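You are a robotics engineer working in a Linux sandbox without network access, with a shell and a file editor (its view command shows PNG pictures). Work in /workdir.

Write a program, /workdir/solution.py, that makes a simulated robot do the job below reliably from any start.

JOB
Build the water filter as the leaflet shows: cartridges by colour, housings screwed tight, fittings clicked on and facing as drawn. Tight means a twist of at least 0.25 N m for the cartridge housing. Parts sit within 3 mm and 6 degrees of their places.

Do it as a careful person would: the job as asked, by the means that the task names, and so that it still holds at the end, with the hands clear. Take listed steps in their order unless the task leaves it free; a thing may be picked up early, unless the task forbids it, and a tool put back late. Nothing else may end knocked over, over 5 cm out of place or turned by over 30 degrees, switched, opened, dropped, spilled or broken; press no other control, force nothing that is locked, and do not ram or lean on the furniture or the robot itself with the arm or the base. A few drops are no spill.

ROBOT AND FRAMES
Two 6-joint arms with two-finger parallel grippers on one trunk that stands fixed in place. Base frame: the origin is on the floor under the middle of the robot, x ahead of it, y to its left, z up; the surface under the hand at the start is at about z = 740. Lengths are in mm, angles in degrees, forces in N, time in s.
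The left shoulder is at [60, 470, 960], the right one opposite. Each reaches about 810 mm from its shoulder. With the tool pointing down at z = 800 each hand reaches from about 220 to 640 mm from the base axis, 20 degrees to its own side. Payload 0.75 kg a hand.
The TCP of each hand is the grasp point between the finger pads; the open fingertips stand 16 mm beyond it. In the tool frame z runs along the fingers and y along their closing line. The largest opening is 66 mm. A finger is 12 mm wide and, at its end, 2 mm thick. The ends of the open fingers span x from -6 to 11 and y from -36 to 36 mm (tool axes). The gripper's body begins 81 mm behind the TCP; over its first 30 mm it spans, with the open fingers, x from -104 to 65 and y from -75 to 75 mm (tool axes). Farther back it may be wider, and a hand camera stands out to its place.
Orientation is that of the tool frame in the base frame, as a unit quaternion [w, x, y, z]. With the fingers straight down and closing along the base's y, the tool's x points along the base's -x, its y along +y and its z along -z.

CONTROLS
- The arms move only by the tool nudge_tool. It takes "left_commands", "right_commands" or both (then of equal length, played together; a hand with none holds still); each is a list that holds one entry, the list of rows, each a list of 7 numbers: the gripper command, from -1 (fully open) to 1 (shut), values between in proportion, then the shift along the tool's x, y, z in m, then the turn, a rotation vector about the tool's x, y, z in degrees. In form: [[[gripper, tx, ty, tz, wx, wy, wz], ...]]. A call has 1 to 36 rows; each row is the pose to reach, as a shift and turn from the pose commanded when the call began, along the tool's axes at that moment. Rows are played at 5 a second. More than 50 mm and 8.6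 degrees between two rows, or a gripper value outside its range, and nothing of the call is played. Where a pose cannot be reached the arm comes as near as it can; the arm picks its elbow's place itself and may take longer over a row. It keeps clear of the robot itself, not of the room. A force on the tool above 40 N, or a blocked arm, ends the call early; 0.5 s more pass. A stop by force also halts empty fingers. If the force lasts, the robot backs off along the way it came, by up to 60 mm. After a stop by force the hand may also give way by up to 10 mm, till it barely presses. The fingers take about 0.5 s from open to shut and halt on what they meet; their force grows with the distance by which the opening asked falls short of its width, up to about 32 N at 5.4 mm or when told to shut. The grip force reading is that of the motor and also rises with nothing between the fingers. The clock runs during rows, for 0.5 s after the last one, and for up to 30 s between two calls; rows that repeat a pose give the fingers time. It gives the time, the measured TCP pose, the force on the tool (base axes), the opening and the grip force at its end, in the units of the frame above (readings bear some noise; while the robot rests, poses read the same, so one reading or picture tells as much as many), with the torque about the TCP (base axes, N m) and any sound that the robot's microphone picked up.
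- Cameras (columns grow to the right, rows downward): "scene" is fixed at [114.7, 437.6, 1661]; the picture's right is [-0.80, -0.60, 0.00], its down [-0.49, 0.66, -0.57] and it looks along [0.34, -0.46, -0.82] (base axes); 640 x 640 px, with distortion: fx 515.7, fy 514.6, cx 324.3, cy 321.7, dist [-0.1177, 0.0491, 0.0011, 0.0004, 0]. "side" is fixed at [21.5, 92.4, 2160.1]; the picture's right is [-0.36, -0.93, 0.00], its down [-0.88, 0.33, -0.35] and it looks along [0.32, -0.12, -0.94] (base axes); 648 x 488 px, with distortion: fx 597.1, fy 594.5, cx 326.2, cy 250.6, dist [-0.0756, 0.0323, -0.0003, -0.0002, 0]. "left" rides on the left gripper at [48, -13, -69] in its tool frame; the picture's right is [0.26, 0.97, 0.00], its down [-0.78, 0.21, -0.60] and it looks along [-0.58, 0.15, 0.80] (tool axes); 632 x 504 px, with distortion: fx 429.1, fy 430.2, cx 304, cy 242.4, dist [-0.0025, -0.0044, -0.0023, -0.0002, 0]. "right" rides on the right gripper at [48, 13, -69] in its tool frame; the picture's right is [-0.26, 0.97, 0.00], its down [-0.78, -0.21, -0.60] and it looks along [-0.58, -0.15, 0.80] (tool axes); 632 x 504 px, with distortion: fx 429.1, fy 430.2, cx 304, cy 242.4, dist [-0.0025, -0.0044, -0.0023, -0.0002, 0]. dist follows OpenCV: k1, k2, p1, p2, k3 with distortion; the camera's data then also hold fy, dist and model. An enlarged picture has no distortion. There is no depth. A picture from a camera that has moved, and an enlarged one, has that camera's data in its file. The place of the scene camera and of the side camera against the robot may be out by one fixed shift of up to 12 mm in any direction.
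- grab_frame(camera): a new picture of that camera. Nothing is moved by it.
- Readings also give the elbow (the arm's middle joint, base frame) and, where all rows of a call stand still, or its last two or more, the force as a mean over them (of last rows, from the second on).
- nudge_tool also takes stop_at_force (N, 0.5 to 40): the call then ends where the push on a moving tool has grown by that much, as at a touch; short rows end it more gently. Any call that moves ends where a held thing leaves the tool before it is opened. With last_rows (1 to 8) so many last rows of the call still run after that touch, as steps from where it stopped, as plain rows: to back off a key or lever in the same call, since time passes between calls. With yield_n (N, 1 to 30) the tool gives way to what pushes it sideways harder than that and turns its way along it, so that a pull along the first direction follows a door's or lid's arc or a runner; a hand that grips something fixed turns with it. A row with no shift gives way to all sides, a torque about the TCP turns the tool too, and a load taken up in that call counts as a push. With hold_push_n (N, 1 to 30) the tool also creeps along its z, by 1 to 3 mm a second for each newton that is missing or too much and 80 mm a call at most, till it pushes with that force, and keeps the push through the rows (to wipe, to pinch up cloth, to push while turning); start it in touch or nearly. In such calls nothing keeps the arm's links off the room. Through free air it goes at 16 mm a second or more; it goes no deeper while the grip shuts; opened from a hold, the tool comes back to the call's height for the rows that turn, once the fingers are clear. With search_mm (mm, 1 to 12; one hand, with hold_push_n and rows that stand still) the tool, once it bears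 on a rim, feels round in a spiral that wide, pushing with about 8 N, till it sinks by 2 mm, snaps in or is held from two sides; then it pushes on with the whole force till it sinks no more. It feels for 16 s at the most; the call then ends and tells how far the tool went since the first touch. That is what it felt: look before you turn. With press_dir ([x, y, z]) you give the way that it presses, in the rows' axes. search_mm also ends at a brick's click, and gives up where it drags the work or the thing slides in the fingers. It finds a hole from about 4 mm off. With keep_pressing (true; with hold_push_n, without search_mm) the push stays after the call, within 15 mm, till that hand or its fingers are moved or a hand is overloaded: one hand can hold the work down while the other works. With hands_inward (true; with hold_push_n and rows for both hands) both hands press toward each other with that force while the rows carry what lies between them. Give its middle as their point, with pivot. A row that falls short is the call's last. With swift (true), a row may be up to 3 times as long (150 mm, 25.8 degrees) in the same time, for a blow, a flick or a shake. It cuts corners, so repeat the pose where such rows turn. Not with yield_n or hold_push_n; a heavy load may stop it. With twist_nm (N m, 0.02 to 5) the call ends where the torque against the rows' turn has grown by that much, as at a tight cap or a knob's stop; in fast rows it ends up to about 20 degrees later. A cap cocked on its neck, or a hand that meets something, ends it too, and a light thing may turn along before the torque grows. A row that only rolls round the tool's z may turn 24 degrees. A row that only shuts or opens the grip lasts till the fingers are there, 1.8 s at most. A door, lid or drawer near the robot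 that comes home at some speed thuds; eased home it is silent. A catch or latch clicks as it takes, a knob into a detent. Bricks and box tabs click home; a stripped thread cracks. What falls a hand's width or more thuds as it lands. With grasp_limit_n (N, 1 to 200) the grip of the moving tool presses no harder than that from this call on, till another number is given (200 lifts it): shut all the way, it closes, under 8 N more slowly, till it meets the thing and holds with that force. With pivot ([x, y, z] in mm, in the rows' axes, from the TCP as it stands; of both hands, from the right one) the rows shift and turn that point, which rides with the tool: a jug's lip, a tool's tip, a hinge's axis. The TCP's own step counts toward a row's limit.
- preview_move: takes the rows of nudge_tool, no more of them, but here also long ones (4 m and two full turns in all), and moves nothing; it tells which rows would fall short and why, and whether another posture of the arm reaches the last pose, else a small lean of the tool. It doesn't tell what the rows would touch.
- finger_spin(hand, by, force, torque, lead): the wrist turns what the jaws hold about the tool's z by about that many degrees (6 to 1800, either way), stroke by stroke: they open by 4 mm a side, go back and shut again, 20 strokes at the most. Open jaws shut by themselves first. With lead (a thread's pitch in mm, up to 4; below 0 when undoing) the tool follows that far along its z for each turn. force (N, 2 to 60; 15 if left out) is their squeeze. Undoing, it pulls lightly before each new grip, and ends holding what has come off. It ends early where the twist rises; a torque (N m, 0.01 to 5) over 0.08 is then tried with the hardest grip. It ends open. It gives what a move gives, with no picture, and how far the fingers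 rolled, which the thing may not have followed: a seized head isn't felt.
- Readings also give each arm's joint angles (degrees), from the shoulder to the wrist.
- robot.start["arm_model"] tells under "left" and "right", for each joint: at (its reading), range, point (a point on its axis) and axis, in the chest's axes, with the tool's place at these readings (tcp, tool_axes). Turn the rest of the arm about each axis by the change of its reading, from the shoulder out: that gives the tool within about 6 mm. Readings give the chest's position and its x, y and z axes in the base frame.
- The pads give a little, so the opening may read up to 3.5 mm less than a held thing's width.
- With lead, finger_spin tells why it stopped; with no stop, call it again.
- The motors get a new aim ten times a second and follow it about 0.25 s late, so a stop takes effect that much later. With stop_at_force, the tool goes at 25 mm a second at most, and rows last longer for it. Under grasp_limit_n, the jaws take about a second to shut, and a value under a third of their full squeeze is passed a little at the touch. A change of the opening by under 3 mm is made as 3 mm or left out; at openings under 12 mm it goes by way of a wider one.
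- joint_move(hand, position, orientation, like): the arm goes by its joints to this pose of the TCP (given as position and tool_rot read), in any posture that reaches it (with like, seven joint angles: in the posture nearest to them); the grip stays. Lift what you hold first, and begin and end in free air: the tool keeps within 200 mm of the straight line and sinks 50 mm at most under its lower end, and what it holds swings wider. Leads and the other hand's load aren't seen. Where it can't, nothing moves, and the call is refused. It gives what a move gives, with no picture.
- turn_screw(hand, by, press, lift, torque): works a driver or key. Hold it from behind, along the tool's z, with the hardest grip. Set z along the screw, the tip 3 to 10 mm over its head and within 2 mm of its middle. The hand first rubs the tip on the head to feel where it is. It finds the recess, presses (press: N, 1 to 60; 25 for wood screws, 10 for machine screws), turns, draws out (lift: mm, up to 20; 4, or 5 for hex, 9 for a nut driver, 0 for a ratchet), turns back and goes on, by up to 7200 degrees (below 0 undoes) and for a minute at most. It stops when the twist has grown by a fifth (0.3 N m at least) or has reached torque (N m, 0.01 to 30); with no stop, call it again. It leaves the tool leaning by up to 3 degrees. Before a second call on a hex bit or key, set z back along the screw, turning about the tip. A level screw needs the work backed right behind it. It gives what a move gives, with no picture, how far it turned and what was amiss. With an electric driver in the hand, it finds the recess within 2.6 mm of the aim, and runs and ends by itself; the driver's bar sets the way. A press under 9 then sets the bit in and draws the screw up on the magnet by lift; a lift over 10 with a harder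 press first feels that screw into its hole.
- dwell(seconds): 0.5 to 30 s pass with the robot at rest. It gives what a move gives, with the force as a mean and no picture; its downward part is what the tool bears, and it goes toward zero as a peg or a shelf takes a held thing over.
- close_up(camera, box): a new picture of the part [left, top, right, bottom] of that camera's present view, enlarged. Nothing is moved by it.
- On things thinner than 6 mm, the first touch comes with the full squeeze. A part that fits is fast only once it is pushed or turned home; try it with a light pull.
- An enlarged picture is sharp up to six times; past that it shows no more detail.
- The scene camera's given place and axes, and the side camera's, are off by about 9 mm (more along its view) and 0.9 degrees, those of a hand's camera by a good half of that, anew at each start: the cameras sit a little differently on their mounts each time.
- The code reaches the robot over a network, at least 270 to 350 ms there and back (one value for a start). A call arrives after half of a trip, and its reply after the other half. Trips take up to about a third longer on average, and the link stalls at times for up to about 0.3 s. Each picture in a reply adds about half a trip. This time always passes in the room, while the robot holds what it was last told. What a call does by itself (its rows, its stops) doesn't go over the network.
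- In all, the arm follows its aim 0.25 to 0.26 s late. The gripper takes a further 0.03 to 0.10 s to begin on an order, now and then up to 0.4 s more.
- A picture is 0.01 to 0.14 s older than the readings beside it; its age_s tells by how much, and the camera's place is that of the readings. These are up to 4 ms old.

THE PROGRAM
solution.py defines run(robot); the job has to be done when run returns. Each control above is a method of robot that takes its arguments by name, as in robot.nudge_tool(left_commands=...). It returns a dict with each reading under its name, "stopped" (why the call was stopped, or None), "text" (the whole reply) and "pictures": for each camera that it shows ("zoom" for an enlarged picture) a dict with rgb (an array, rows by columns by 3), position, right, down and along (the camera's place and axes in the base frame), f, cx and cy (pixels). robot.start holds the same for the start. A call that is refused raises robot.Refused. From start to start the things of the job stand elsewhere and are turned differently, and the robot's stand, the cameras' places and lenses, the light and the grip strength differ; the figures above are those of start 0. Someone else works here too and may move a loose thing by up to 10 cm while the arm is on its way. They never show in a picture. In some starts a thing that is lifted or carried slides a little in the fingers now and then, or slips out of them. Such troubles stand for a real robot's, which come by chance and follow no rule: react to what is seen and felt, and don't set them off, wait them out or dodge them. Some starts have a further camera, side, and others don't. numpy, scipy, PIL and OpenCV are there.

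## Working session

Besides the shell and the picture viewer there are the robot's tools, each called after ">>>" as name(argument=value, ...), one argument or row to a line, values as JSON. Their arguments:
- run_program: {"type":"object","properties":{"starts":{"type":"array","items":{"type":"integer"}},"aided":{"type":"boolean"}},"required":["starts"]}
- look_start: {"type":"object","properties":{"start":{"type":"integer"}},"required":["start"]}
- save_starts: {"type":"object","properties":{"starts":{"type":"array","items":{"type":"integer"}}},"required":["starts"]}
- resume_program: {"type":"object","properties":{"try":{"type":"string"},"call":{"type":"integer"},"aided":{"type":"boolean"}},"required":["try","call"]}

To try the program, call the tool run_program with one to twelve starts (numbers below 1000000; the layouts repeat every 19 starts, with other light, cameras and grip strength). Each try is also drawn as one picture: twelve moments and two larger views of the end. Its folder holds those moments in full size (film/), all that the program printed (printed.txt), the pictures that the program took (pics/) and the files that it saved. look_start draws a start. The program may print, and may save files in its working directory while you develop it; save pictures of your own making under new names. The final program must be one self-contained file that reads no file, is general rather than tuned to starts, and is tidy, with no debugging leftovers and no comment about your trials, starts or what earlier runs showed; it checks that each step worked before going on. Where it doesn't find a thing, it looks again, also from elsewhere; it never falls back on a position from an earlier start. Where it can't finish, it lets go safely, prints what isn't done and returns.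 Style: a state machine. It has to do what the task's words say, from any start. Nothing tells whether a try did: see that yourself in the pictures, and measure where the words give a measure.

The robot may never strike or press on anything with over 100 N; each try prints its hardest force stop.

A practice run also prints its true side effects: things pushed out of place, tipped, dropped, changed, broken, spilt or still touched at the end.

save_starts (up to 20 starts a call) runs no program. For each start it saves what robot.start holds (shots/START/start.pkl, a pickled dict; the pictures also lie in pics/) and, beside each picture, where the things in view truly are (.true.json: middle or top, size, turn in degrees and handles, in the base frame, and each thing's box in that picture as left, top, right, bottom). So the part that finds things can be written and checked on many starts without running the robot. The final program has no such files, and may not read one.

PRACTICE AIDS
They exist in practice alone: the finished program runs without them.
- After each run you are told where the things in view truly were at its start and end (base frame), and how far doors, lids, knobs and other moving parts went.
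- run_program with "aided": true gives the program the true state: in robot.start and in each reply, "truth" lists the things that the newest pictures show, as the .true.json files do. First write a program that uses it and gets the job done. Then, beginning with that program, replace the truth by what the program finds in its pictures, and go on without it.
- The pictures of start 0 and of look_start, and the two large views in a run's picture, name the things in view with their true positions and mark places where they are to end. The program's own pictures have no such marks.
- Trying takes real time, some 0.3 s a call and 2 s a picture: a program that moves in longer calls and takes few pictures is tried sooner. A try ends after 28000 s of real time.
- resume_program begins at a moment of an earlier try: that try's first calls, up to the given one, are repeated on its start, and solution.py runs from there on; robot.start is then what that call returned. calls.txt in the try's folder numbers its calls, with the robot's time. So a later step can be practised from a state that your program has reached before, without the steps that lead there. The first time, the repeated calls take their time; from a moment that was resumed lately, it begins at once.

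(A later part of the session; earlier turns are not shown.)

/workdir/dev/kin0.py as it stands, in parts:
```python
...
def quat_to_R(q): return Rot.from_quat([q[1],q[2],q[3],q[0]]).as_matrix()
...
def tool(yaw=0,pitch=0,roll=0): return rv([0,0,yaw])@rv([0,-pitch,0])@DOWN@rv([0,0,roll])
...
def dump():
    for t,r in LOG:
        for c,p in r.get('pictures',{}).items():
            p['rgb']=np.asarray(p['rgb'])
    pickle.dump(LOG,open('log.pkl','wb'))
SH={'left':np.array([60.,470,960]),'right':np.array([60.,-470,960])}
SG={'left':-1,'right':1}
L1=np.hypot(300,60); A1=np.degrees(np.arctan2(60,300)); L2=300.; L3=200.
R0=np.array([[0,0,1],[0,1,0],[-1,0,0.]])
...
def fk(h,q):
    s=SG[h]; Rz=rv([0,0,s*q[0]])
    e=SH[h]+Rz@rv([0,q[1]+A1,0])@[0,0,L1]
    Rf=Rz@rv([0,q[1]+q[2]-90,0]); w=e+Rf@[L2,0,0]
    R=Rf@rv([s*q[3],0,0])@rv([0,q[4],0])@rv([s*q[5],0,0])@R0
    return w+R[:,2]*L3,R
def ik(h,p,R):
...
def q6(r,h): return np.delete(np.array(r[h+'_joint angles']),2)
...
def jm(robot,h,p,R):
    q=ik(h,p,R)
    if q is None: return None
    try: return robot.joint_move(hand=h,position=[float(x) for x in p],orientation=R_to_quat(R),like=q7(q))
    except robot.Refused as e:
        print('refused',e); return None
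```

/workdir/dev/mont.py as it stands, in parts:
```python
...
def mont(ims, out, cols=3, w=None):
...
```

View /workdir/v/a.png

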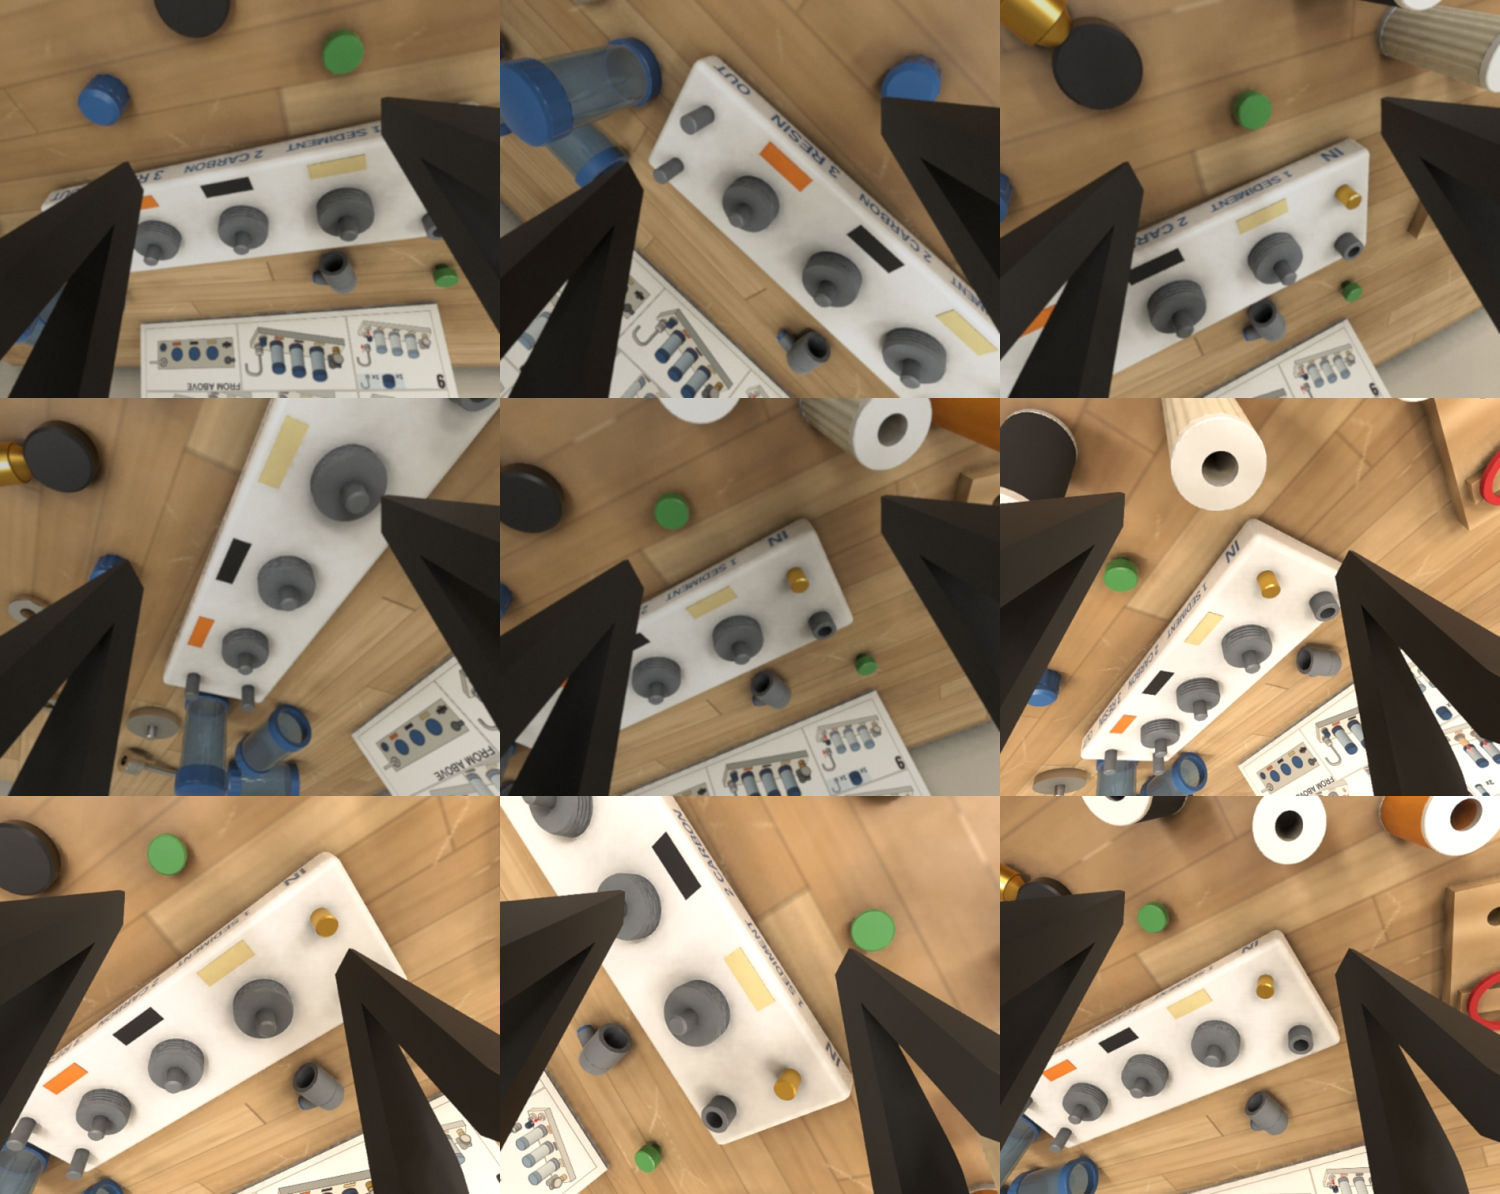

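```bash
cd /workdir; cat > dev/vis0.py <<'EOF'
import numpy as np, cv2
from scipy.spatial.transform import Rotation as Rot
def unit(v):
    v=np.asarray(v,float); return v/(np.linalg.norm(v,axis=-1,keepdims=True)+1e-12)
def pose(p=(0,0,0),R=np.eye(3)):
    T=np.eye(4); T[:3,:3]=R; T[:3,3]=p; return T
def inv(T): return pose(-T[:3,:3].T@T[:3,3],T[:3,:3].T)
def ap(T,P): return np.asarray(P,float)@T[:3,:3].T+T[:3,3]
def rv(v): return Rot.from_rotvec(np.radians(v)).as_matrix()
def rvec(R): return np.degrees(Rot.from_matrix(R).as_rotvec())
class View:
    def __init__(s,p):
        s.rgb=np.asarray(p['rgb']); s.img=s.rgb.astype(np.float32)
        s.f=np.array([p['f'],p.get('fy',p['f'])]); s.c=np.array([p['cx'],p['cy']]); s.dist=np.array(p.get('dist',[0]*5),float)
        U,_,V=np.linalg.svd(np.array([p['right'],p['down'],p['along']]).T); s.T=pose(p['position'],U@V); s.T0=s.T.copy()
        s.size=np.array(s.rgb.shape[1::-1])
    def proj(s,Q):
        x=Q[...,:2]/np.maximum(Q[...,2:],1e-3); k1,k2,p1,p2,k3=s.dist
        r=np.minimum((x*x).sum(-1,keepdims=True),2); a,b=x[...,:1],x[...,1:]
        x=x*(1+r*(k1+r*(k2+r*k3)))+np.concatenate([2*p1*a*b+p2*(r+2*a*a),p1*(r+2*b*b)+2*p2*a*b],-1)
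        return x*s.f+s.c
    def px(s,P): return s.proj(ap(inv(s.T),P))
    def ray(s,uv):
        K=np.array([[s.f[0],0,s.c[0]],[0,s.f[1],s.c[1]],[0,0,1]])
        x=cv2.undistortPoints(np.asarray(uv,float).reshape(-1,1,2),K,s.dist)[:,0]
        return np.c_[x,np.ones(len(x))]@s.T[:3,:3].T
    def onz(s,uv,z):
        d=s.ray(uv); return s.T[:3,3]+d*((z-s.T[2,3])/d[:,2:])
def lathe(prof,eye,T=np.eye(4),n=24,m=4,crease=()):
    e=ap(inv(T),eye); prof=np.array(prof,float); out=[]
    d=np.diff(prof,axis=0); nr=unit(np.c_[d[:,1],-d[:,0]])
    a=np.arange(n)*2*np.pi/n+0.1; u=np.c_[np.cos(a),np.sin(a),0*a]; Z=np.array([0,0,1.])
    for i in range(1,len(prof)-1):
        P=u*prof[i,0]+Z*prof[i,1]; n1=u*nr[i-1,0]+Z*nr[i-1,1]; n2=u*nr[i,0]+Z*nr[i,1]
        f1=((e-P)*n1).sum(1)>0; f2=((e-P)*n2).sum(1)>0
        cvx=d[i-1,0]*d[i,1]-d[i-1,1]*d[i,0]>0
        out.append((P,np.cross(Z,u),n1+n2,((f1!=f2)&cvx)|(f1&f2&(i in crease))))
    for i in range(len(d)):
        if d[i,1]>1.5:
            c=-(nr[i,1]*(e[2]-prof[i,1])/nr[i,0]-prof[i,0])/np.hypot(e[0],e[1])
            for sg in (1,-1):
                b=np.arctan2(e[1],e[0])+sg*np.arccos(np.clip(c,-1,1)); w=np.array([np.cos(b),np.sin(b),0])
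                q=prof[i]+np.outer((np.arange(m)+.5)/m,d[i]); o=np.ones((m,1))
                out.append((w*q[:,:1]+Z*q[:,1:],o*unit(w*d[i,0]+Z*d[i,1]),o*(w*nr[i,0]+Z*nr[i,1]),np.full(m,abs(c)<1)))
    P,t,N,ok=[np.concatenate(x) for x in zip(*out)]
    return ap(T,P),t@T[:3,:3].T,N@T[:3,:3].T,ok
def seg(a,b,N,m,ok=True):
    a,b=np.array(a,float),np.array(b,float); o=np.ones((m,1))
    return a+np.outer((np.arange(m)+.5)/m,b-a),o*unit(b-a),o*np.array(N,float),np.full(m,ok)
def hit_cyl(P,eye,T,r,z0,z1):
    Ti=inv(T); p=ap(Ti,P); d=ap(Ti,eye)-p
    a=(d[:,:2]**2).sum(1)+1e-9; b=(p[:,:2]*d[:,:2]).sum(1); c=(p[:,:2]**2).sum(1)-r*r; q=b*b-a*c; s=np.sqrt(np.maximum(q,0))
    dz=np.where(abs(d[:,2])<1e-9,1e-9,d[:,2]); ta,tb=(z0-p[:,2])/dz,(z1-p[:,2])/dz
    return (q>0)&(np.maximum(np.maximum((-b-s)/a,np.minimum(ta,tb)),0)<np.minimum(np.minimum((-b+s)/a,np.maximum(ta,tb)),1))
def image_normals(v,T,P,t,N):
    C=inv(v.T)@T; uv=v.proj(ap(C,P)); tt=unit(v.proj(ap(C,P+.05*t))-uv); n=np.c_[tt[:,1],-tt[:,0]]
    return uv,n*np.where(((v.proj(ap(C,P+.05*N))-uv)*n).sum(1)<0,-1,1)[:,None]
def measure(v,uv,n,L):
    s=np.arange(-L-1,L+2,dtype=float); t=np.c_[n[:,1],-n[:,0]]; pr=0
    for k in (-1.5,0,1.5):
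        g=(uv[:,None]+n[:,None]*s[None,:,None]+k*t[:,None]).astype(np.float32)
        pr=pr+cv2.remap(v.img,g[...,0],g[...,1],cv2.INTER_LINEAR,borderMode=cv2.BORDER_REPLICATE)/3
    g=np.linalg.norm(pr[:,2:]-pr[:,:-2],axis=2); s=s[1:-1]
    pk=np.zeros_like(g,bool); pk[:,1:-1]=(g[:,1:-1]>=g[:,2:])&(g[:,1:-1]>g[:,:-2])
    k=np.clip((np.sqrt(g)*pk*np.exp(-.5*(s/(.7*L))**2)).argmax(1),1,len(s)-2); i=np.arange(len(g))
    a,b,c=g[i,k-1],g[i,k],g[i,k+1]
    return s[k]+np.clip(.5*(a-c)/np.minimum(a-2*b+c,-1e-6),-1,1),b*pk[i,k]
def shift_search(v,uv,n,R,step=2):
    b=cv2.GaussianBlur(v.img,(0,0),1.5); gx=cv2.Sobel(b,-1,1,0)/8; gy=cv2.Sobel(b,-1,0,1)/8
    k=(gx*gx+gy*gy).argmax(2)[...,None]; gx=np.take_along_axis(gx,k,2)[...,0]; gy=np.take_along_axis(gy,k,2)[...,0]
    m=np.hypot(gx,gy); w=m/(m+4); an=np.arctan2(gy,gx)
    maps=np.array([cv2.GaussianBlur(w*(np.cos(an-a)**8-.27),(0,0),2) for a in np.arange(8)*np.pi/8]); 
    bi=np.round(np.arctan2(n[:,1],n[:,0])/np.pi*8).astype(int)%8
    o=np.stack(np.meshgrid(np.arange(-R,R+1,step),np.arange(-R,R+1,step)),-1).reshape(-1,2)
    q=np.round(uv).astype(int)[None]+o[:,None]; ins=(q>=0).all(2)&(q<v.size).all(2); q=np.clip(q,0,v.size-1)
    sc=(maps[bi[None],q[...,1],q[...,0]]*ins).mean(1); return o[sc.argmax()],sc.max()
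def move(T,x,c=None):
    c=T[:3,3] if c is None else c; R=rv(x[3:]); return pose(c+x[:3]+R@(T[:3,3]-c),R@T[:3,:3])
EOF
cat > dev/fitbase.py <<'EOF'
import sys,pickle; sys.path.insert(0,'dev')
from vis0 import *; from mont import mont
G=dict(top=26,pitch=78,by=8,br=21.5,bh=16,sr=6,sh=34,ly=-40,lx=19,lw=7,gx=-152,gy=-30,gr=7,gh=16,ix=-152,iy=32,ir=10.5,ih=16,ihole=6.5,fx=152,fy=32,fr=7,fh=28,cx=152,cy=-30,cr=7,ch=26)
def model(G,eye):
    g=type('o',(),G); out=[]; occ=[]
    def pin(x,y,r,h0,h,c=.8,n=20,hole=0):
        T=pose([x,y,g.top]); occ.append((T,r-.6,h0,h-.6))
        out.append(lathe([(0,h0),(r,h0),(r,h-c),(r-c,h)]+([(hole,h),(hole,h-5)] if hole else [(0,h)]),eye,T,n,3,crease=(4,) if hole else ()))
    for k in (-1,0,1):
        pin(k*g.pitch,g.by,g.br,0,g.bh,n=36); pin(k*g.pitch,g.by,g.sr,g.bh,g.sh,c=1.2)
        c=np.array([k*g.pitch,g.ly,g.top+.2]); X=np.array([g.lx,0,0]); Y=np.array([0,g.lw,0])
        for s in (1,-1): out+= [seg(c+s*Y-.9*X,c+s*Y+.9*X,s*Y,8),seg(c+s*X-.8*Y,c+s*X+.8*Y,s*X,4)]
    pin(g.gx,g.gy,g.gr,0,g.gh); pin(g.ix,g.iy,g.ir,0,g.ih,hole=g.ihole); pin(g.fx,g.fy,g.fr,0,g.fh); pin(g.cx,g.cy,g.cr,0,g.ch)
    P,t,N,ok=[np.concatenate(x) for x in zip(*out)]
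    return P,t,N,ok,occ
def vis(v,T,G):
    eye=ap(inv(T),v.T[:3,3]); P,t,N,ok,occ=model(G,eye)
    for o in occ: ok=ok&~hit_cyl(P,eye,*o)
    uv,n=image_normals(v,T,P,t,N); ok&=(uv>4).all(1)&(uv<v.size-4).all(1)
    if v.mask is not None:
        q=np.clip(uv.astype(int),0,v.size-1); ok&=~v.mask[q[:,1],q[:,0]]
    return P,uv,n,ok
def draw(v,T,G):
    P,uv,n,ok=vis(v,T,G); im=v.rgb.copy()
    for u in uv[ok]: cv2.circle(im,(int(u[0]*16),int(u[1]*16)),16,(255,0,0),-1,cv2.LINE_AA,4)
    return im
def jac(v,Pw,n,c):
    u0=v.px(Pw); T=v.T; J=[]
    for k in range(6):
        x=np.zeros(6); x[k]=.01; v.T=move(T,x,c); J.append(((v.px(Pw)-u0)*n).sum(1)/.01)
    v.T=T; return np.array(J).T
def track(v,T,G,Ls=(14,12,10,8,8,6,6,4,4,3)):
    for L in Ls:
        P,uv,n,ok=vis(v,T,G); P,uv,n=P[ok],uv[ok],n[ok]; d,g=measure(v,uv,n,L); J=jac(v,ap(T,P),n,v.T[:3,3]); x=np.zeros(6)
        for it in range(4):
            w=np.minimum(g/25,1)/(1+((d-J@x)/(L/4))**2); x=np.linalg.solve(J.T@(J*w[:,None])+np.diag([.05]*3+[.5]*3),J.T@(w*d))
        v.T=move(v.T,x)
    return np.mean((abs(d-J@x)<1)&(g>8))
if __name__=='__main__':
    L=pickle.load(open('runs/004_start1/log.pkl','rb'))[:-1]
    T=pose([475,-112,740],rv([0,0,-86])); V=[]
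    for h in('right','left'):
        vs=[View(r['pictures'][h]) for t,r in L if t==h]
        m=cv2.dilate((np.max([v.rgb.max(2) for v in vs],0)<105).astype(np.uint8),np.ones((11,11)))>0
        for v in vs: v.mask=m
        V+=vs
    for v in V:
        P,uv,n,ok=vis(v,T,G); o,s=shift_search(v,uv[ok],n[ok],70)
        v.T=v.T@pose(R=rv(np.degrees([o[1]/v.f[0],-o[0]/v.f[0],0]))); v.q=track(v,T,G)
    keys=[k for k in G if k not in('top','by','pitch')]
    for rnd in range(14):
        H=0;b=0; Lr=max(3,10-rnd)
        for v in V:
            v.q=track(v,T,G,(Lr,Lr))
            if v.q<np.percentile([u.q for u in V],20): continue
            P,uv,n,ok=vis(v,T,G); eye=ap(inv(T),v.T[:3,3]); uv,n=uv[ok],n[ok]; d,g=measure(v,uv,n,Lr); Jc=jac(v,ap(T,P[ok]),n,v.T[:3,3])
            Jg=np.array([((v.px(ap(T,model({**G,k:G[k]+.01},eye)[0][ok]))-uv)*n).sum(1)/.01 for k in keys]).T
            w=(np.minimum(g/25,1)/(1+(d/(Lr/4))**2))[:,None]; Jg=Jg-Jc@np.linalg.solve(Jc.T@(w*Jc),Jc.T@(w*Jg))
            H=H+Jg.T@(w*Jg); b=b+Jg.T@(w[:,0]*d)
        x=np.linalg.solve(H+np.eye(len(keys)),b)
        for k,dx in zip(keys,x): G[k]+=dx*1.3
    print({k:round(float(x),2) for k,x in G.items()}); print(np.round([v.q for v in V],2))
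    mont([draw(v,T,G) for v in V[::8]],'v/a.png',3)
    pickle.dump((G,[v.T for v in V],[v.q for v in V]),open('dev/fb.pkl','wb'))
EOF
time python3 dev/fitbase.py
```

```text
{'top': 26.0, 'pitch': 78.0, 'by': 8.0, 'br': 19.71, 'bh': 13.58, 'sr': 5.83, 'sh': 28.61, 'ly': -31.82, 'lx': 18.68, 'lw': 6.62, 'gx': -141.06, 'gy': -19.81, 'gr': 6.29, 'gh': 14.71, 'ix': -140.91, 'iy': 36.11, 'ir': 9.61, 'ih': 13.75, 'ihole': 5.69, 'fx': 146.71, 'fy': 25.39, 'fr': 5.31, 'fh': 27.13, 'cx': 144.06, 'cy': -30.3, 'cr': 4.32, 'ch': 28.67}
[0.96 0.31 0.27 0.8  0.35 0.24 0.95 0.84 0.79 0.32 0.96 0.81 0.95 0.94
 0.87 0.83 0.78 0.29 0.23 0.94 0.98 0.92 0.93 0.97 0.98 0.91 0.91 0.93
 0.94 0.91 0.89 0.96 0.96 0.94 0.96 0.96 0.91 0.96 0.96 0.88 0.92 0.9
 0.91 0.96]
real	1m3.952s
user	1m2.656s
sys	0m1.144s
```

View /workdir/v/a.png

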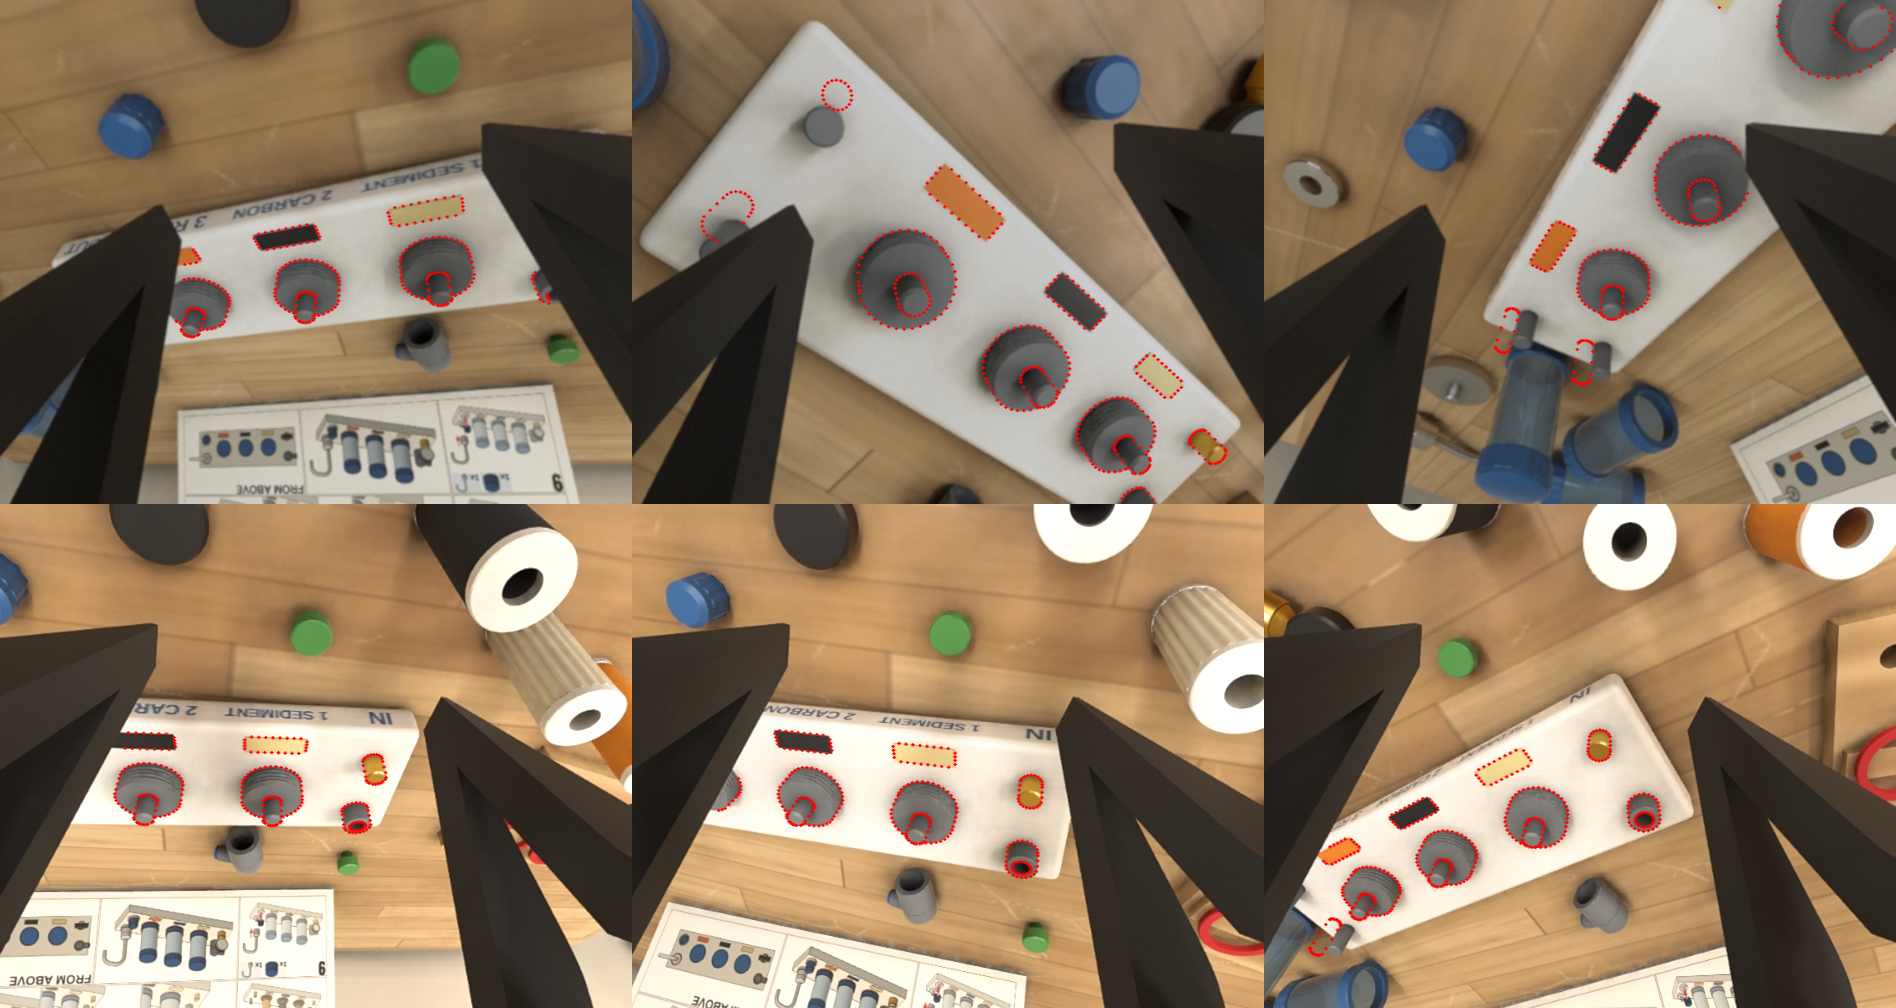

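```bash
cd /workdir; python3 - <<'EOF'
import re
s=open('dev/fitbase.py').read()
s=re.sub(r"G=dict\(top.*\)\n","G=dict(top=30,pitch=84,by=0,br=21.2,bh=14.6,sr=6.3,sh=31,ly=-43,lx=20,lw=7,gx=-152,gy=-30,gr=6.8,gh=16,ix=-152,iy=30,ir=10.4,ih=15,ihole=6.1,fx=152,fy=30,fr=6.8,fh=28,cx=152,cy=-30,cr=6.8,ch=28,hl=180,hw=58,rr=4)\n",s,1)
s=s.replace("    P,t,N,ok=[np.concatenate(x) for x in zip(*out)]\n    return P,t,N,ok,occ","""    for N,H,W in (([1,0,0],g.hl,g.hw),([-1,0,0],g.hl,g.hw),([0,1,0],g.hw,g.hl),([0,-1,0],g.hw,g.hl)):
        N=np.array(N,float); t=np.cross([0,0,1],N); c=N*(H-g.rr)+[0,0,g.top-g.rr]; e=eye-c; w=unit(np.cross(t,e)); w*=np.sign(w@N)
        out.append(seg(c+w*g.rr-t*(W-10),c+w*g.rr+t*(W-10),w,int(W/5),w[2]>0.1))
    P,t,N,ok=[np.concatenate(x) for x in zip(*out)]
    return P,t,N,ok,occ""")
s=s.replace("range(14)","range(10)")
open('dev/fitbase.py','w').write(s)
EOF
python3 dev/fitbase.py; cat > dev/errs.py <<'EOF'
import sys,pickle; sys.path.insert(0,'dev')
from vis0 import *; from kin0 import *
np.set_printoptions(precision=1,suppress=True,linewidth=200)
L=pickle.load(open('runs/004_start1/log.pkl','rb'))[:-1]
G,Ts,Q=pickle.load(open('dev/fb.pkl','rb'))
for (h,r),T,q in zip(L,Ts,Q):
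    if q<.75: continue
    v=View(r['pictures'][h]); H=pose(r[h+'_position'],quat_to_R(r[h+'_tool_rot'])); Ht=T@inv(v.T0)@H
    p,R=r['cmd']
    print(h[0],q6(r,h).round(0),'read-cmd',H[:3,3]-p,rvec(H[:3,:3]@R.T),'true-read',Ht[:3,3]-H[:3,3],rvec(Ht[:3,:3]@H[:3,:3].T),'tool',rvec(H[:3,:3].T@Ht[:3,:3]))
EOF
python3 dev/errs.py
```

```text
{'top': 30.0, 'pitch': 84.0, 'by': 0.0, 'br': 21.23, 'bh': 14.59, 'sr': 6.27, 'sh': 30.74, 'ly': -42.87, 'lx': 20.11, 'lw': 7.13, 'gx': -151.93, 'gy': -29.97, 'gr': 6.78, 'gh': 15.76, 'ix': -151.78, 'iy': 30.26, 'ir': 10.35, 'ih': 14.83, 'ihole': 6.15, 'fx': 152.28, 'fy': 30.12, 'fr': 6.74, 'fh': 23.86, 'cx': 152.14, 'cy': -29.96, 'cr': 6.83, 'ch': 23.75, 'hl': 179.6, 'hw': 57.58, 'rr': 5.28}
[0.96 0.96 0.94 0.94 0.9  0.94 0.97 0.94 0.9  0.96 0.96 0.93 0.98 0.95
 0.94 0.94 0.91 0.93 0.92 0.95 0.98 0.94 0.97 0.98 0.98 1.   0.98 0.99
 0.95 1.   0.96 0.96 0.96 0.99 0.97 0.97 0.98 0.97 0.96 0.98 0.98 0.99
 0.98 0.98]
r [62. 30. 77. -6. 76. 61.] read-cmd [-2.  -4.6 -6.4] [-1.   0.7 -0. ] true-read [ 7.1 -4.6 -7.5] [-1.7 -3.1 -1.9] tool [ 2.  -2.8  2. ]
r [43. 20. 97.  5. 58. 70.] read-cmd [ -2.5  -1.3 -17.4] [-1.7  1.6  0.6] true-read [  0.5  -4.3 -10.5] [-2.6 -1.8 -1.2] tool [ 1.3 -2.9  1. ]
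r [ 47.  41.  56.  14.  71. 101.] read-cmd [ 0.  -3.6 -9. ] [-0.9  0.5  0. ] true-read [ -1.7  -1.6 -13.2] [-3.2 -1.4 -2.2] tool [ 0.  -3.7  1.7]
r [47. 24. 92.  9. 54. 71.] read-cmd [ -1.6  -2.7 -20.1] [-1.8  1.8 -0.2] true-read [  0.3  -3.  -12.3] [-2.3 -1.6 -1.2] tool [ 1.2 -2.7  0.8]
r [30. 18. 95. 12. 77.  5.] read-cmd [ -0.5   0.2 -15.1] [-1.1  1.7 -0.3] true-read [  1.6  -6.1 -10.5] [-3.2 -0.5 -1.3] tool [2.9 0.4 2. ]
r [ 54.  19.  98. -24.  76.   9.] read-cmd [-0.1 -0.4 -1.9] [-0.1  0.5 -0.2] true-read [11.6 -2.8 -1. ] [-1.3 -3.  -1.2] tool [ 2.9 -0.1  2. ]
r [ 44.  14. 103.  16.  58.   1.] read-cmd [ -2.   -1.4 -15.6] [-1.9  1.6  0.2] true-read [  3.2  -2.  -11.7] [-2.5 -0.3 -1. ] tool [2.3 0.9 1.2]
r [ 61.  52.  36. -17. 114.   8.] read-cmd [-0.1 -2.1 -7.3] [-0.7  0.5 -0.2] true-read [ 6.7 -4.2 -3.6] [-1.7 -3.8 -3. ] tool [2.8 0.1 4.3]
r [ 27.  38.  70.   8.  92. -40.] read-cmd [ -3.1  -0.9 -20. ] [-1.4  2.2  0. ] true-read [ 2.5 -3.5 -9.3] [-4.1 -0.  -1.6] tool [1.3 3.  3. ]
r [52. 24. 86.  2. 68. 69.] read-cmd [ -0.7  -2.3 -19.5] [-2.   1.7 -0. ] true-read [ 3.  -5.  -9.9] [-2.4 -2.4 -1.6] tool [ 1.5 -3.1  1.5]
r [ 53.  16. 105.  20.  39.  33.] read-cmd [ -0.9  -2.9 -18.4] [-1.8  1.5 -0.2] true-read [  1.    0.2 -13.4] [-1.8 -0.4 -0.7] tool [ 1.9 -0.4  0.4]
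r [ 19.  17.  91.   8.  88. -31.] read-cmd [-2.9  0.4 -6.1] [-0.1  0.9  0. ] true-read [ 1.6 -4.6 -8. ] [-3.9  0.5 -1.7] tool [1.9 2.6 2.8]
r [ 65.  24.  91. -11.  50.  89.] read-cmd [-0.5 -4.  -5.5] [-0.8  0.5 -0.2] true-read [ 5.5 -1.1 -9.7] [-1.1 -2.4 -1.4] tool [ 0.5 -2.9  0.6]
r [ 30.  14. 106.  25.  63.  -4.] read-cmd [ -0.8  -0.2 -14.1] [-1.3  1.5 -0.2] true-read [ -1.   -2.9 -13. ] [-2.9  0.4 -0.7] tool [2.5 1.1 1.3]
r [56. 22. 90. -9. 75. 35.] read-cmd [-1.8 -3.6 -5. ] [-0.7  0.7  0. ] true-read [ 8.5 -4.3 -5.6] [-1.9 -2.8 -1.7] tool [ 2.8 -1.4  2. ]
r [ 53.  50.  38.  -0.  94. 100.] read-cmd [-2.5 -1.1 -8.4] [-0.8  0.7  0.2] true-read [ 0.4 -4.7 -9.4] [-2.9 -3.  -2.8] tool [-0.2 -4.1  2.9]
r [48. 44. 53.  3. 91. 90.] read-cmd [ -1.9  -0.5 -25.2] [-2.1  1.8 -0. ] true-read [-0.1 -5.9 -8.3] [-3.3 -2.9 -2.2] tool [ 0.4 -4.   2.8]
r [ 56.  34.  73. -14.  91.  13.] read-cmd [ -0.5  -2.  -19.6] [-1.9  1.4 -0.2] true-read [ 9.1 -4.5 -3.2] [-2.  -3.3 -1.8] tool [ 3.1 -0.2  2.9]
r [ 46.  53.  26.  16. 103.  92.] read-cmd [-1.6 -1.  -9.3] [-1.1  0.6  0.3] true-read [ -1.6  -3.8 -11.9] [-3.7 -1.7 -3.3] tool [ 0.6 -3.7  3.6]
r [ 38.  11. 107.  18.  59.   7.] read-cmd [ -2.   -1.  -14.1] [-1.4  1.6  0.2] true-read [  1.6  -2.9 -12.1] [-2.6 -0.2 -1. ] tool [2.5 0.5 1.2]
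r [63. 36. 64.  2. 70. 70.] read-cmd [-0.6 -3.3 -8. ] [-1.2  0.6  0. ] true-read [  4.5  -3.2 -11.4] [-1.8 -2.4 -2.2] tool [ 1.5 -3.   1.7]
r [47. 31. 80. 10. 68. 54.] read-cmd [ -3.1  -2.  -21.9] [-1.9  1.6 -0. ] true-read [  1.4  -5.  -11.4] [-2.7 -1.8 -1.5] tool [ 2.2 -2.4  1.5]
l [60. 26. 84.  8. 50. 70.] read-cmd [-1.   5.6 -8.3] [1.3 0.5 0.1] true-read [-6.  -3.6  2.7] [-0.6 -3.5 -3.6] tool [ 1.4 -1.7  4.6]
l [44. 30. 75. 21. 77.  9.] read-cmd [-2.5  1.7 -7. ] [ 0.9  0.3 -0. ] true-read [-1.8 -1.  -0.4] [-0.8 -3.1 -3.2] tool [-1.2 -1.9  3.9]
l [ 69.  52.  38. -10.  94.  68.] read-cmd [-0.5  2.5 -8.2] [ 1.   0.6 -0.3] true-read [-6.2 -4.6  2.8] [-0.9 -2.  -3.8] tool [ 1.3 -2.5  3.4]
l [ 58.  23.  94. -14.  59.   3.] read-cmd [ -3.3   1.7 -19.7] [1.9 1.4 0. ] true-read [-2.4 -5.9  4.1] [-0.4 -1.7 -4.4] tool [-1.  -2.1  4.2]
l [64. 53. 33. -6. 99. 28.] read-cmd [ 0.3  2.7 -7.8] [1.  0.5 0. ] true-read [-4.3 -3.8  2.4] [-1.  -2.  -3.5] tool [-0.5 -2.6  3.1]
l [ 38.  33.  75.  26.  79. -11.] read-cmd [ -1.8   1.5 -22.4] [ 1.9  2.  -0.1] true-read [-0.9 -0.3 -1.5] [-0.8 -3.  -3. ] tool [-1.7 -1.2  3.8]
l [60. 57. 27.  8. 88. 54.] read-cmd [-0.5  2.2 -9.5] [ 0.9  0.6 -0.3] true-read [-5.6 -2.9  1.5] [-1.  -3.1 -3. ] tool [ 0.6 -2.5  3.6]
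l [ 66.  36.  71. -11.  74.  27.] read-cmd [ -0.4   3.1 -24.3] [2.7 1.5 0.5] true-read [-3.5 -5.2  3.2] [-0.8 -1.9 -4.2] tool [-0.3 -2.6  3.9]
l [ 55.  62.  18.   0. 108.  10.] read-cmd [-1.8  0.3 -8. ] [1.  0.3 0.3] true-read [-3.1 -3.5  1.4] [-1.  -2.1 -3.1] tool [-1.2 -2.2  2.9]
l [47. 55. 34. 22. 97. 41.] read-cmd [ -2.3   1.8 -30. ] [ 2.5  1.9 -0.6] true-read [-3.4 -1.8 -0.6] [-1.3 -3.  -2.7] tool [-0.1 -2.4  3.4]
l [57. 32. 72. 11. 68. 44.] read-cmd [ -0.4   2.2 -25. ] [2.5 1.6 0.2] true-read [-3.9 -2.4  1.5] [-1.1 -3.2 -3.6] tool [ 0.4 -2.4  4.2]
l [ 61.  28.  82. -16.  71.   2.] read-cmd [ -0.4   1.8 -20.6] [1.8 1.3 0.3] true-read [-2.5 -6.   3.9] [-0.4 -1.5 -4.3] tool [-1.3 -2.1  3.8]
l [56. 43. 54. 11. 74. 59.] read-cmd [-2.5  2.  -8.9] [ 1.1  0.5 -0.4] true-read [-4.8 -2.5  1.4] [-1.  -3.3 -3.4] tool [ 0.9 -2.3  4.1]
l [53. 36. 76. 20. 43. 85.] read-cmd [ -3.3   2.3 -29.6] [ 2.6  1.6 -0.6] true-read [-7.1 -3.8  2.4] [-0.1 -4.1 -3.2] tool [ 1.7 -1.2  4.7]
l [ 46.  54.  34.  10.  98. -21.] read-cmd [-2.9  0.2 -8.4] [0.9 0.7 0. ] true-read [-1.2 -2.7  0.8] [-0.8 -2.2 -3. ] tool [-1.8 -1.   3.2]
l [54. 32. 73. 18. 62. 54.] read-cmd [  0.5   2.5 -25.9] [ 2.5  1.7 -0.4] true-read [-4.8 -2.   1. ] [-0.8 -3.7 -3.3] tool [ 0.7 -2.2  4.4]
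l [ 58.  50.  41.  -2. 100.  28.] read-cmd [-0.3  2.2 -6.9] [0.8 0.6 0.3] true-read [-3.5 -3.8  1.6] [-1.1 -2.  -3.5] tool [-0.6 -2.7  3.2]
l [50. 41. 63. 16. 73. -2.] read-cmd [ -3.2   2.2 -27.5] [ 2.7  2.  -0.2] true-read [-2.  -1.9  0.3] [-0.9 -3.  -3.4] tool [-1.4 -1.7  4. ]
l [50. 33. 67.  9. 87.  9.] read-cmd [  0.8   0.9 -22.7] [2.  1.6 0. ] true-read [-1.7 -2.6  0.8] [-1.  -2.5 -3.4] tool [-1.3 -2.1  3.6]
l [ 44.  30.  76.   9.  79. -15.] read-cmd [ -2.8   0.4 -20.8] [1.9 2.1 0.2] true-read [-0.1 -2.1  1.4] [-0.7 -2.3 -3.6] tool [-1.8 -1.2  3.8]
l [ 37.  29.  85.  20.  68. -35.] read-cmd [ -3.4   2.1 -20.6] [ 1.9  2.3 -0.3] true-read [ 0.2 -0.6  0.3] [-0.4 -2.7 -3.5] tool [-1.7 -0.4  4.1]
l [ 66.  37.  62. -21.  93.   2.] read-cmd [-0.6  2.4 -6.6] [ 0.6  0.5 -0.1] true-read [-3.1 -6.2  3.5] [-0.4 -1.1 -4. ] tool [-1.5 -2.2  3.1]<stdin>:3: DeprecationWarning: 'count' is passed as positional argument
```

```bash
cd /workdir; cat > dev/errfit.py <<'EOF'
import sys,pickle; sys.path.insert(0,'dev')
from vis0 import *; from kin0 import *
from scipy.optimize import least_squares
np.set_printoptions(precision=2,suppress=True,linewidth=200)
L=pickle.load(open('runs/004_start1/log.pkl','rb'))[:-1]
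G,Ts,Q=pickle.load(open('dev/fb.pkl','rb'))
def frames(h,q):
    s=SG[h]; Rz=rv([0,0,s*q[0]]); e=SH[h]+Rz@rv([0,q[1]+A1,0])@[0,0,L1]
    Rf=Rz@rv([0,q[1]+q[2]-90,0]); w=e+Rf@[L2,0,0]; R4=Rf@rv([s*q[3],0,0]); R5=R4@rv([0,q[4],0])
    ax=np.array([[0,0,s],Rz[:,1],Rz[:,1],s*Rf[:,0],R4[:,1],s*R5[:,0]]); pt=np.array([SH[h],SH[h],e,w,w,w])
    return ax,pt,R5@rv([s*q[5],0,0])@R0
def grav(h,q):
    ax,pt,R=frames(h,q); e,w=pt[2],pt[3]
    ms=[(0.8,(SH[h]*.3+e*.7),1),(0.8,(e+w)/2,2),(0.75,w+R[:,2]*90+R[:,0]*-15,5)]
    return np.array([sum(np.cross((c-pt[j])/1000,[0,0,-9.81*m])@ax[j] for m,c,k in ms if k>=j) for j in range(6)])
for h in ('right','left'):
    D=[]
    for (hh,r),T in zip(L,Ts):
        if hh!=h: continue
        v=View(r['pictures'][h]); H=pose(r[h+'_position'],quat_to_R(r[h+'_tool_rot'])); q=q6(r,h)
        qc=ik(h,*r['cmd']); D.append((q,inv(pose(*fk(h,q)))@v.T0,T,grav(h,q),qc))
    C=D[0][1]; print('cam in tool spread',np.std([d[1][:3,3] for d in D],0))
    for use in ('off','off cam','off cam base','off cam base grav','off cam base grav gain','off cam base grav sgn','off cam base grav sin','off cam base grav sgn sin'):
        def res(x,raw=False):
            X=x.reshape(-1,6); o=[]
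            for q,C,T,g,qc in D:
                dq=X[0]+('grav' in use)*X[3]*g+('gain' in use)*X[4]*q/50+('sgn' in use)*X[5]*np.tanh(g/.05)+('sin' in use)*(X[6]*np.sin(np.radians(q))+X[7]*np.cos(np.radians(q)))
                P=pose(*fk(h,q+dq))@C
                if 'cam' in use: P=P@pose(X[1,:3],rv(X[1,3:]))
                if 'base' in use: P=move(P,X[2],np.array([475,-112,740.]))
                E=inv(P)@T; o.append(np.r_[ap(E,[0,0,200])-[0,0,200],rvec(E[:3,:3])*3])
            return np.array(o) if raw else np.r_[np.ravel(o),x*.15]
        s=least_squares(res,np.zeros(48)); o=res(s.x,True); print(h,use,'rms',o.std(0)/[1,1,1,3,3,3])
        if use in('off cam base','off cam base grav'): print(s.x.reshape(-1,6)[:4])
    if h=='right':
        for q,C,T,g,qc in D[:12]: print(q-qc,g)
EOF
python3 dev/errfit.py
cat > dev/e3.py <<'EOF'
def pose(p=(0,0,0),R=np.eye(3)):
    T=np.eye(4); T[:3,:3]=R; T[:3,3]=p; return T
def run(robot):
    out=[]
    h='right'
    for p0,R0_ in (([480,-200,900],tool(0)),([330,-450,900],tool(0,30))):
        jm(robot,h,p0,R0_); cmd=pose(p0,R0_); q0=ik(h,p0,R0_)
        def goq(q,n=1):
            nonlocal cmd
            T=pose(*fk(h,q)); D=np.linalg.inv(cmd)@T
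            row=[-1]+list(D[:3,3]/1000)+list(np.degrees(Rot.from_matrix(D[:3,:3]).as_rotvec()))
            r=robot.nudge_tool(right_commands=[[[float(x) for x in row]]*n]); cmd=T
            out.append((q.copy(),q6(r,h),r['time'],r[h+'_position'],r[h+'_tool_rot'],r[h+'_contact_force'],r['stopped']))
        for s in ([1,0,0,1,0,1],[0,1,0,0,0,0],[0,0,1,0,1,0]):
            for a in list(np.arange(0,2.6,.4))+list(np.arange(2.4,-2.6,-.4))+list(np.arange(-2.4,0.1,.4)):
                goq(q0+np.array(s)*a)
        goq(q0+[1,-1.5,1,1,1,1])
        for k in range(4):
            r=robot.dwell(seconds=2**k); out.append((q0+[1,-1.5,1,1,1,1],q6(r,h),r['time'],r[h+'_position'],r[h+'_tool_rot'],r[h+'_contact_force'],r['stopped']))
    pickle.dump(out,open('fr.pkl','wb'))
EOF
cat dev/kin0.py dev/e3.py > solution.py
```

```text
cam in tool spread [0.38 0.6  0.27]
right off rms [2.37 1.33 1.29 0.17 0.15 0.1 ]
right off cam rms [0.6  0.73 0.88 0.18 0.12 0.07]
right off cam base rms [0.16 0.19 0.24 0.07 0.1  0.04]
[[ 0.86  0.25 -0.31 -3.2   1.21  0.66]
 [-2.31 -2.8   6.95 -0.18 -0.97  2.72]
 [ 2.56  2.33 -1.48 -0.31 -0.14 -0.19]
 [ 0.    0.    0.    0.    0.    0.  ]]
right off cam base grav rms [0.15 0.19 0.23 0.07 0.11 0.04]
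[[ 0.84  0.28 -0.34 -3.19  1.2   0.67]
 [-2.33 -2.66  6.67 -0.18 -0.96  2.69]
 [ 2.18  1.99 -2.34 -0.37 -0.09 -0.2 ]
 [-0.   -0.01 -0.   -0.24 -0.08  0.15]]
right off cam base grav gain rms [0.16 0.17 0.21 0.07 0.1  0.04]
right off cam base grav sgn rms [0.15 0.2  0.23 0.07 0.1  0.04]
right off cam base grav sin rms [0.15 0.18 0.18 0.07 0.09 0.04]
right off cam base grav sgn sin rms [0.15 0.19 0.18 0.07 0.09 0.04]
[-0.14  0.29  0.86  0.25  0.02 -0.27] [ 0.    7.46  3.27  0.16  0.03 -0.01]
[ 0.1   2.38 -0.22  0.01  0.34 -0.49] [0.   6.37 3.12 0.05 0.1  0.01]
[-0.19  0.52  0.75 -0.17 -0.32 -0.33] [ 0.    8.51  3.47 -0.04  0.11  0.02]
[-0.18  2.44 -0.02  0.22 -0.01 -0.13] [0.   6.81 3.2  0.02 0.15 0.02]
[ 0.06  2.26 -0.06 -0.05 -0.27  0.27] [ 0.    6.24  3.11 -0.11 -0.01  0.02]
[-0.21  0.39 -0.27  0.35  0.18 -0.36] [ 0.    6.2   2.98  0.24 -0.07 -0.04]
[ 0.14  2.3  -0.25 -0.19  0.31 -0.07] [ 0.    5.94  3.19 -0.12  0.15  0.03]
[-0.16  0.31  1.01  0.22 -0.46  0.05] [ 0.    8.9   3.23  0.2  -0.14 -0.04]
[ 0.16  2.55 -0.03 -0.21 -0.07  0.18] [ 0.    7.88  3.1  -0.16 -0.14  0.03]
[-0.21  2.59 -0.28  0.16  0.4  -0.21] [0.   6.94 3.24 0.07 0.07 0.01]
[-0.2   2.29 -0.14  0.13  0.14 -0.13] [ 0.    6.13  3.18 -0.06  0.27  0.04]
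[ 0.06  0.62  0.64  0.14 -0.23  0.  ] [ 0.    6.11  3.13 -0.15 -0.09  0.03]
cam in tool spread [0.19 0.31 0.28]
left off rms [1.14 1.3  0.4  0.1  0.16 0.11]
left off cam rms [0.63 0.48 0.24 0.14 0.2  0.1 ]
left off cam base rms [0.12 0.14 0.19 0.06 0.06 0.06]
[[ 1.03  0.22 -0.51 -1.65 -1.3  -2.5 ]
 [ 2.61  1.07 -3.02 -0.13 -0.45 -0.09]
 [-2.01  2.62 -1.22 -0.01 -0.15  0.28]
 [ 0.    0.    0.    0.    0.    0.  ]]
left off cam base grav rms [0.11 0.12 0.18 0.06 0.06 0.06]
[[ 1.04  0.24 -0.74 -1.66 -1.27 -2.49]
 [ 2.57  0.84 -2.56 -0.12 -0.46 -0.11]
 [-1.57  1.99  0.68 -0.14 -0.25  0.27]
 [-0.    0.01  0.08  0.34  0.14  0.64]]
left off cam base grav gain rms [0.12 0.12 0.18 0.06 0.05 0.03]
left off cam base grav sgn rms [0.11 0.12 0.18 0.06 0.06 0.06]
left off cam base grav sin rms [0.12 0.11 0.17 0.06 0.05 0.03]
left off cam base grav sgn sin rms [0.12 0.11 0.17 0.05 0.06 0.03]
```

>>> run_program(
  starts=[1],
)

```text
start 1: the program ran to its end; ended at 207 s after 174 calls; force stops 0; side effects: none; picture: runs/005_start1/film.png
truly, at the start (base frame, mm): water filter base middle [475.0, -112.0, 770.0], turned -86.0 degrees; housing seal middle [562.0, 333.0, 766.0], turned -103.0 degrees; sediment cartridge middle [334.0, 100.0, 782.0], turned 41.0 degrees; cartridge plug middle [616.0, 71.0, 750.0], turned 173.0 degrees; housing seal middle [547.0, 267.0, 766.0], turned -103.0 degrees; carbon cartridge middle [278.0, 32.0, 782.0], turned -9.0 degrees; cartridge plug middle [395.0, 271.0, 750.0], turned 67.0 degrees; housing seal middle [531.0, 201.0, 766.0], turned -103.0 degrees; resin cartridge middle [367.0, 174.0, 782.0], turned -112.0 degrees; cartridge plug middle [351.0, -23.0, 750.0], turned -143.0 degrees; inlet strainer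 middle [307.0, 203.0, 751.0], turned -156.0 degrees; chrome collar middle [320.0, -436.0, 744.0], turned 66.0 degrees; chrome collar middle [290.0, -268.0, 744.0], turned -60.0 degrees; cartridge housing middle [603.0, -371.0, 768.0], turned -92.0 degrees; cartridge housing middle [655.0, -497.0, 768.0], turned -160.0 degrees; cartridge housing middle [502.0, -347.0, 796.0], turned -96.0 degrees
truly, at the end (base frame, mm): water filter base middle [475.0, -112.0, 770.0], turned -86.0 degrees; housing seal middle [562.0, 333.0, 766.0], turned -103.0 degrees; sediment cartridge middle [334.0, 100.0, 782.0], turned 41.0 degrees; cartridge plug middle [616.0, 71.0, 750.0], turned 173.0 degrees; housing seal middle [547.0, 267.0, 766.0], turned -103.0 degrees; carbon cartridge middle [278.0, 32.0, 782.0], turned -9.0 degrees; cartridge plug middle [395.0, 271.0, 750.0], turned 67.0 degrees; housing seal middle [531.0, 201.0, 766.0], turned -103.0 degrees; resin cartridge middle [367.0, 174.0, 782.0], turned -112.0 degrees; cartridge plug middle [351.0, -23.0, 750.0], turned -143.0 degrees; inlet strainer middle [307.0, 203.0, 751.0], turned -156.0 degrees; chrome collar middle [320.0, -436.0, 744.0], turned 66.0 degrees; chrome collar middle [290.0, -268.0, 744.0], turned -60.0 degrees; cartridge housing middle [603.0, -371.0, 768.0], turned -92.0 degrees; cartridge housing middle [655.0, -497.0, 768.0], turned -160.0 degrees; cartridge housing middle [502.0, -347.0, 796.0], turned -96.0 degrees
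```

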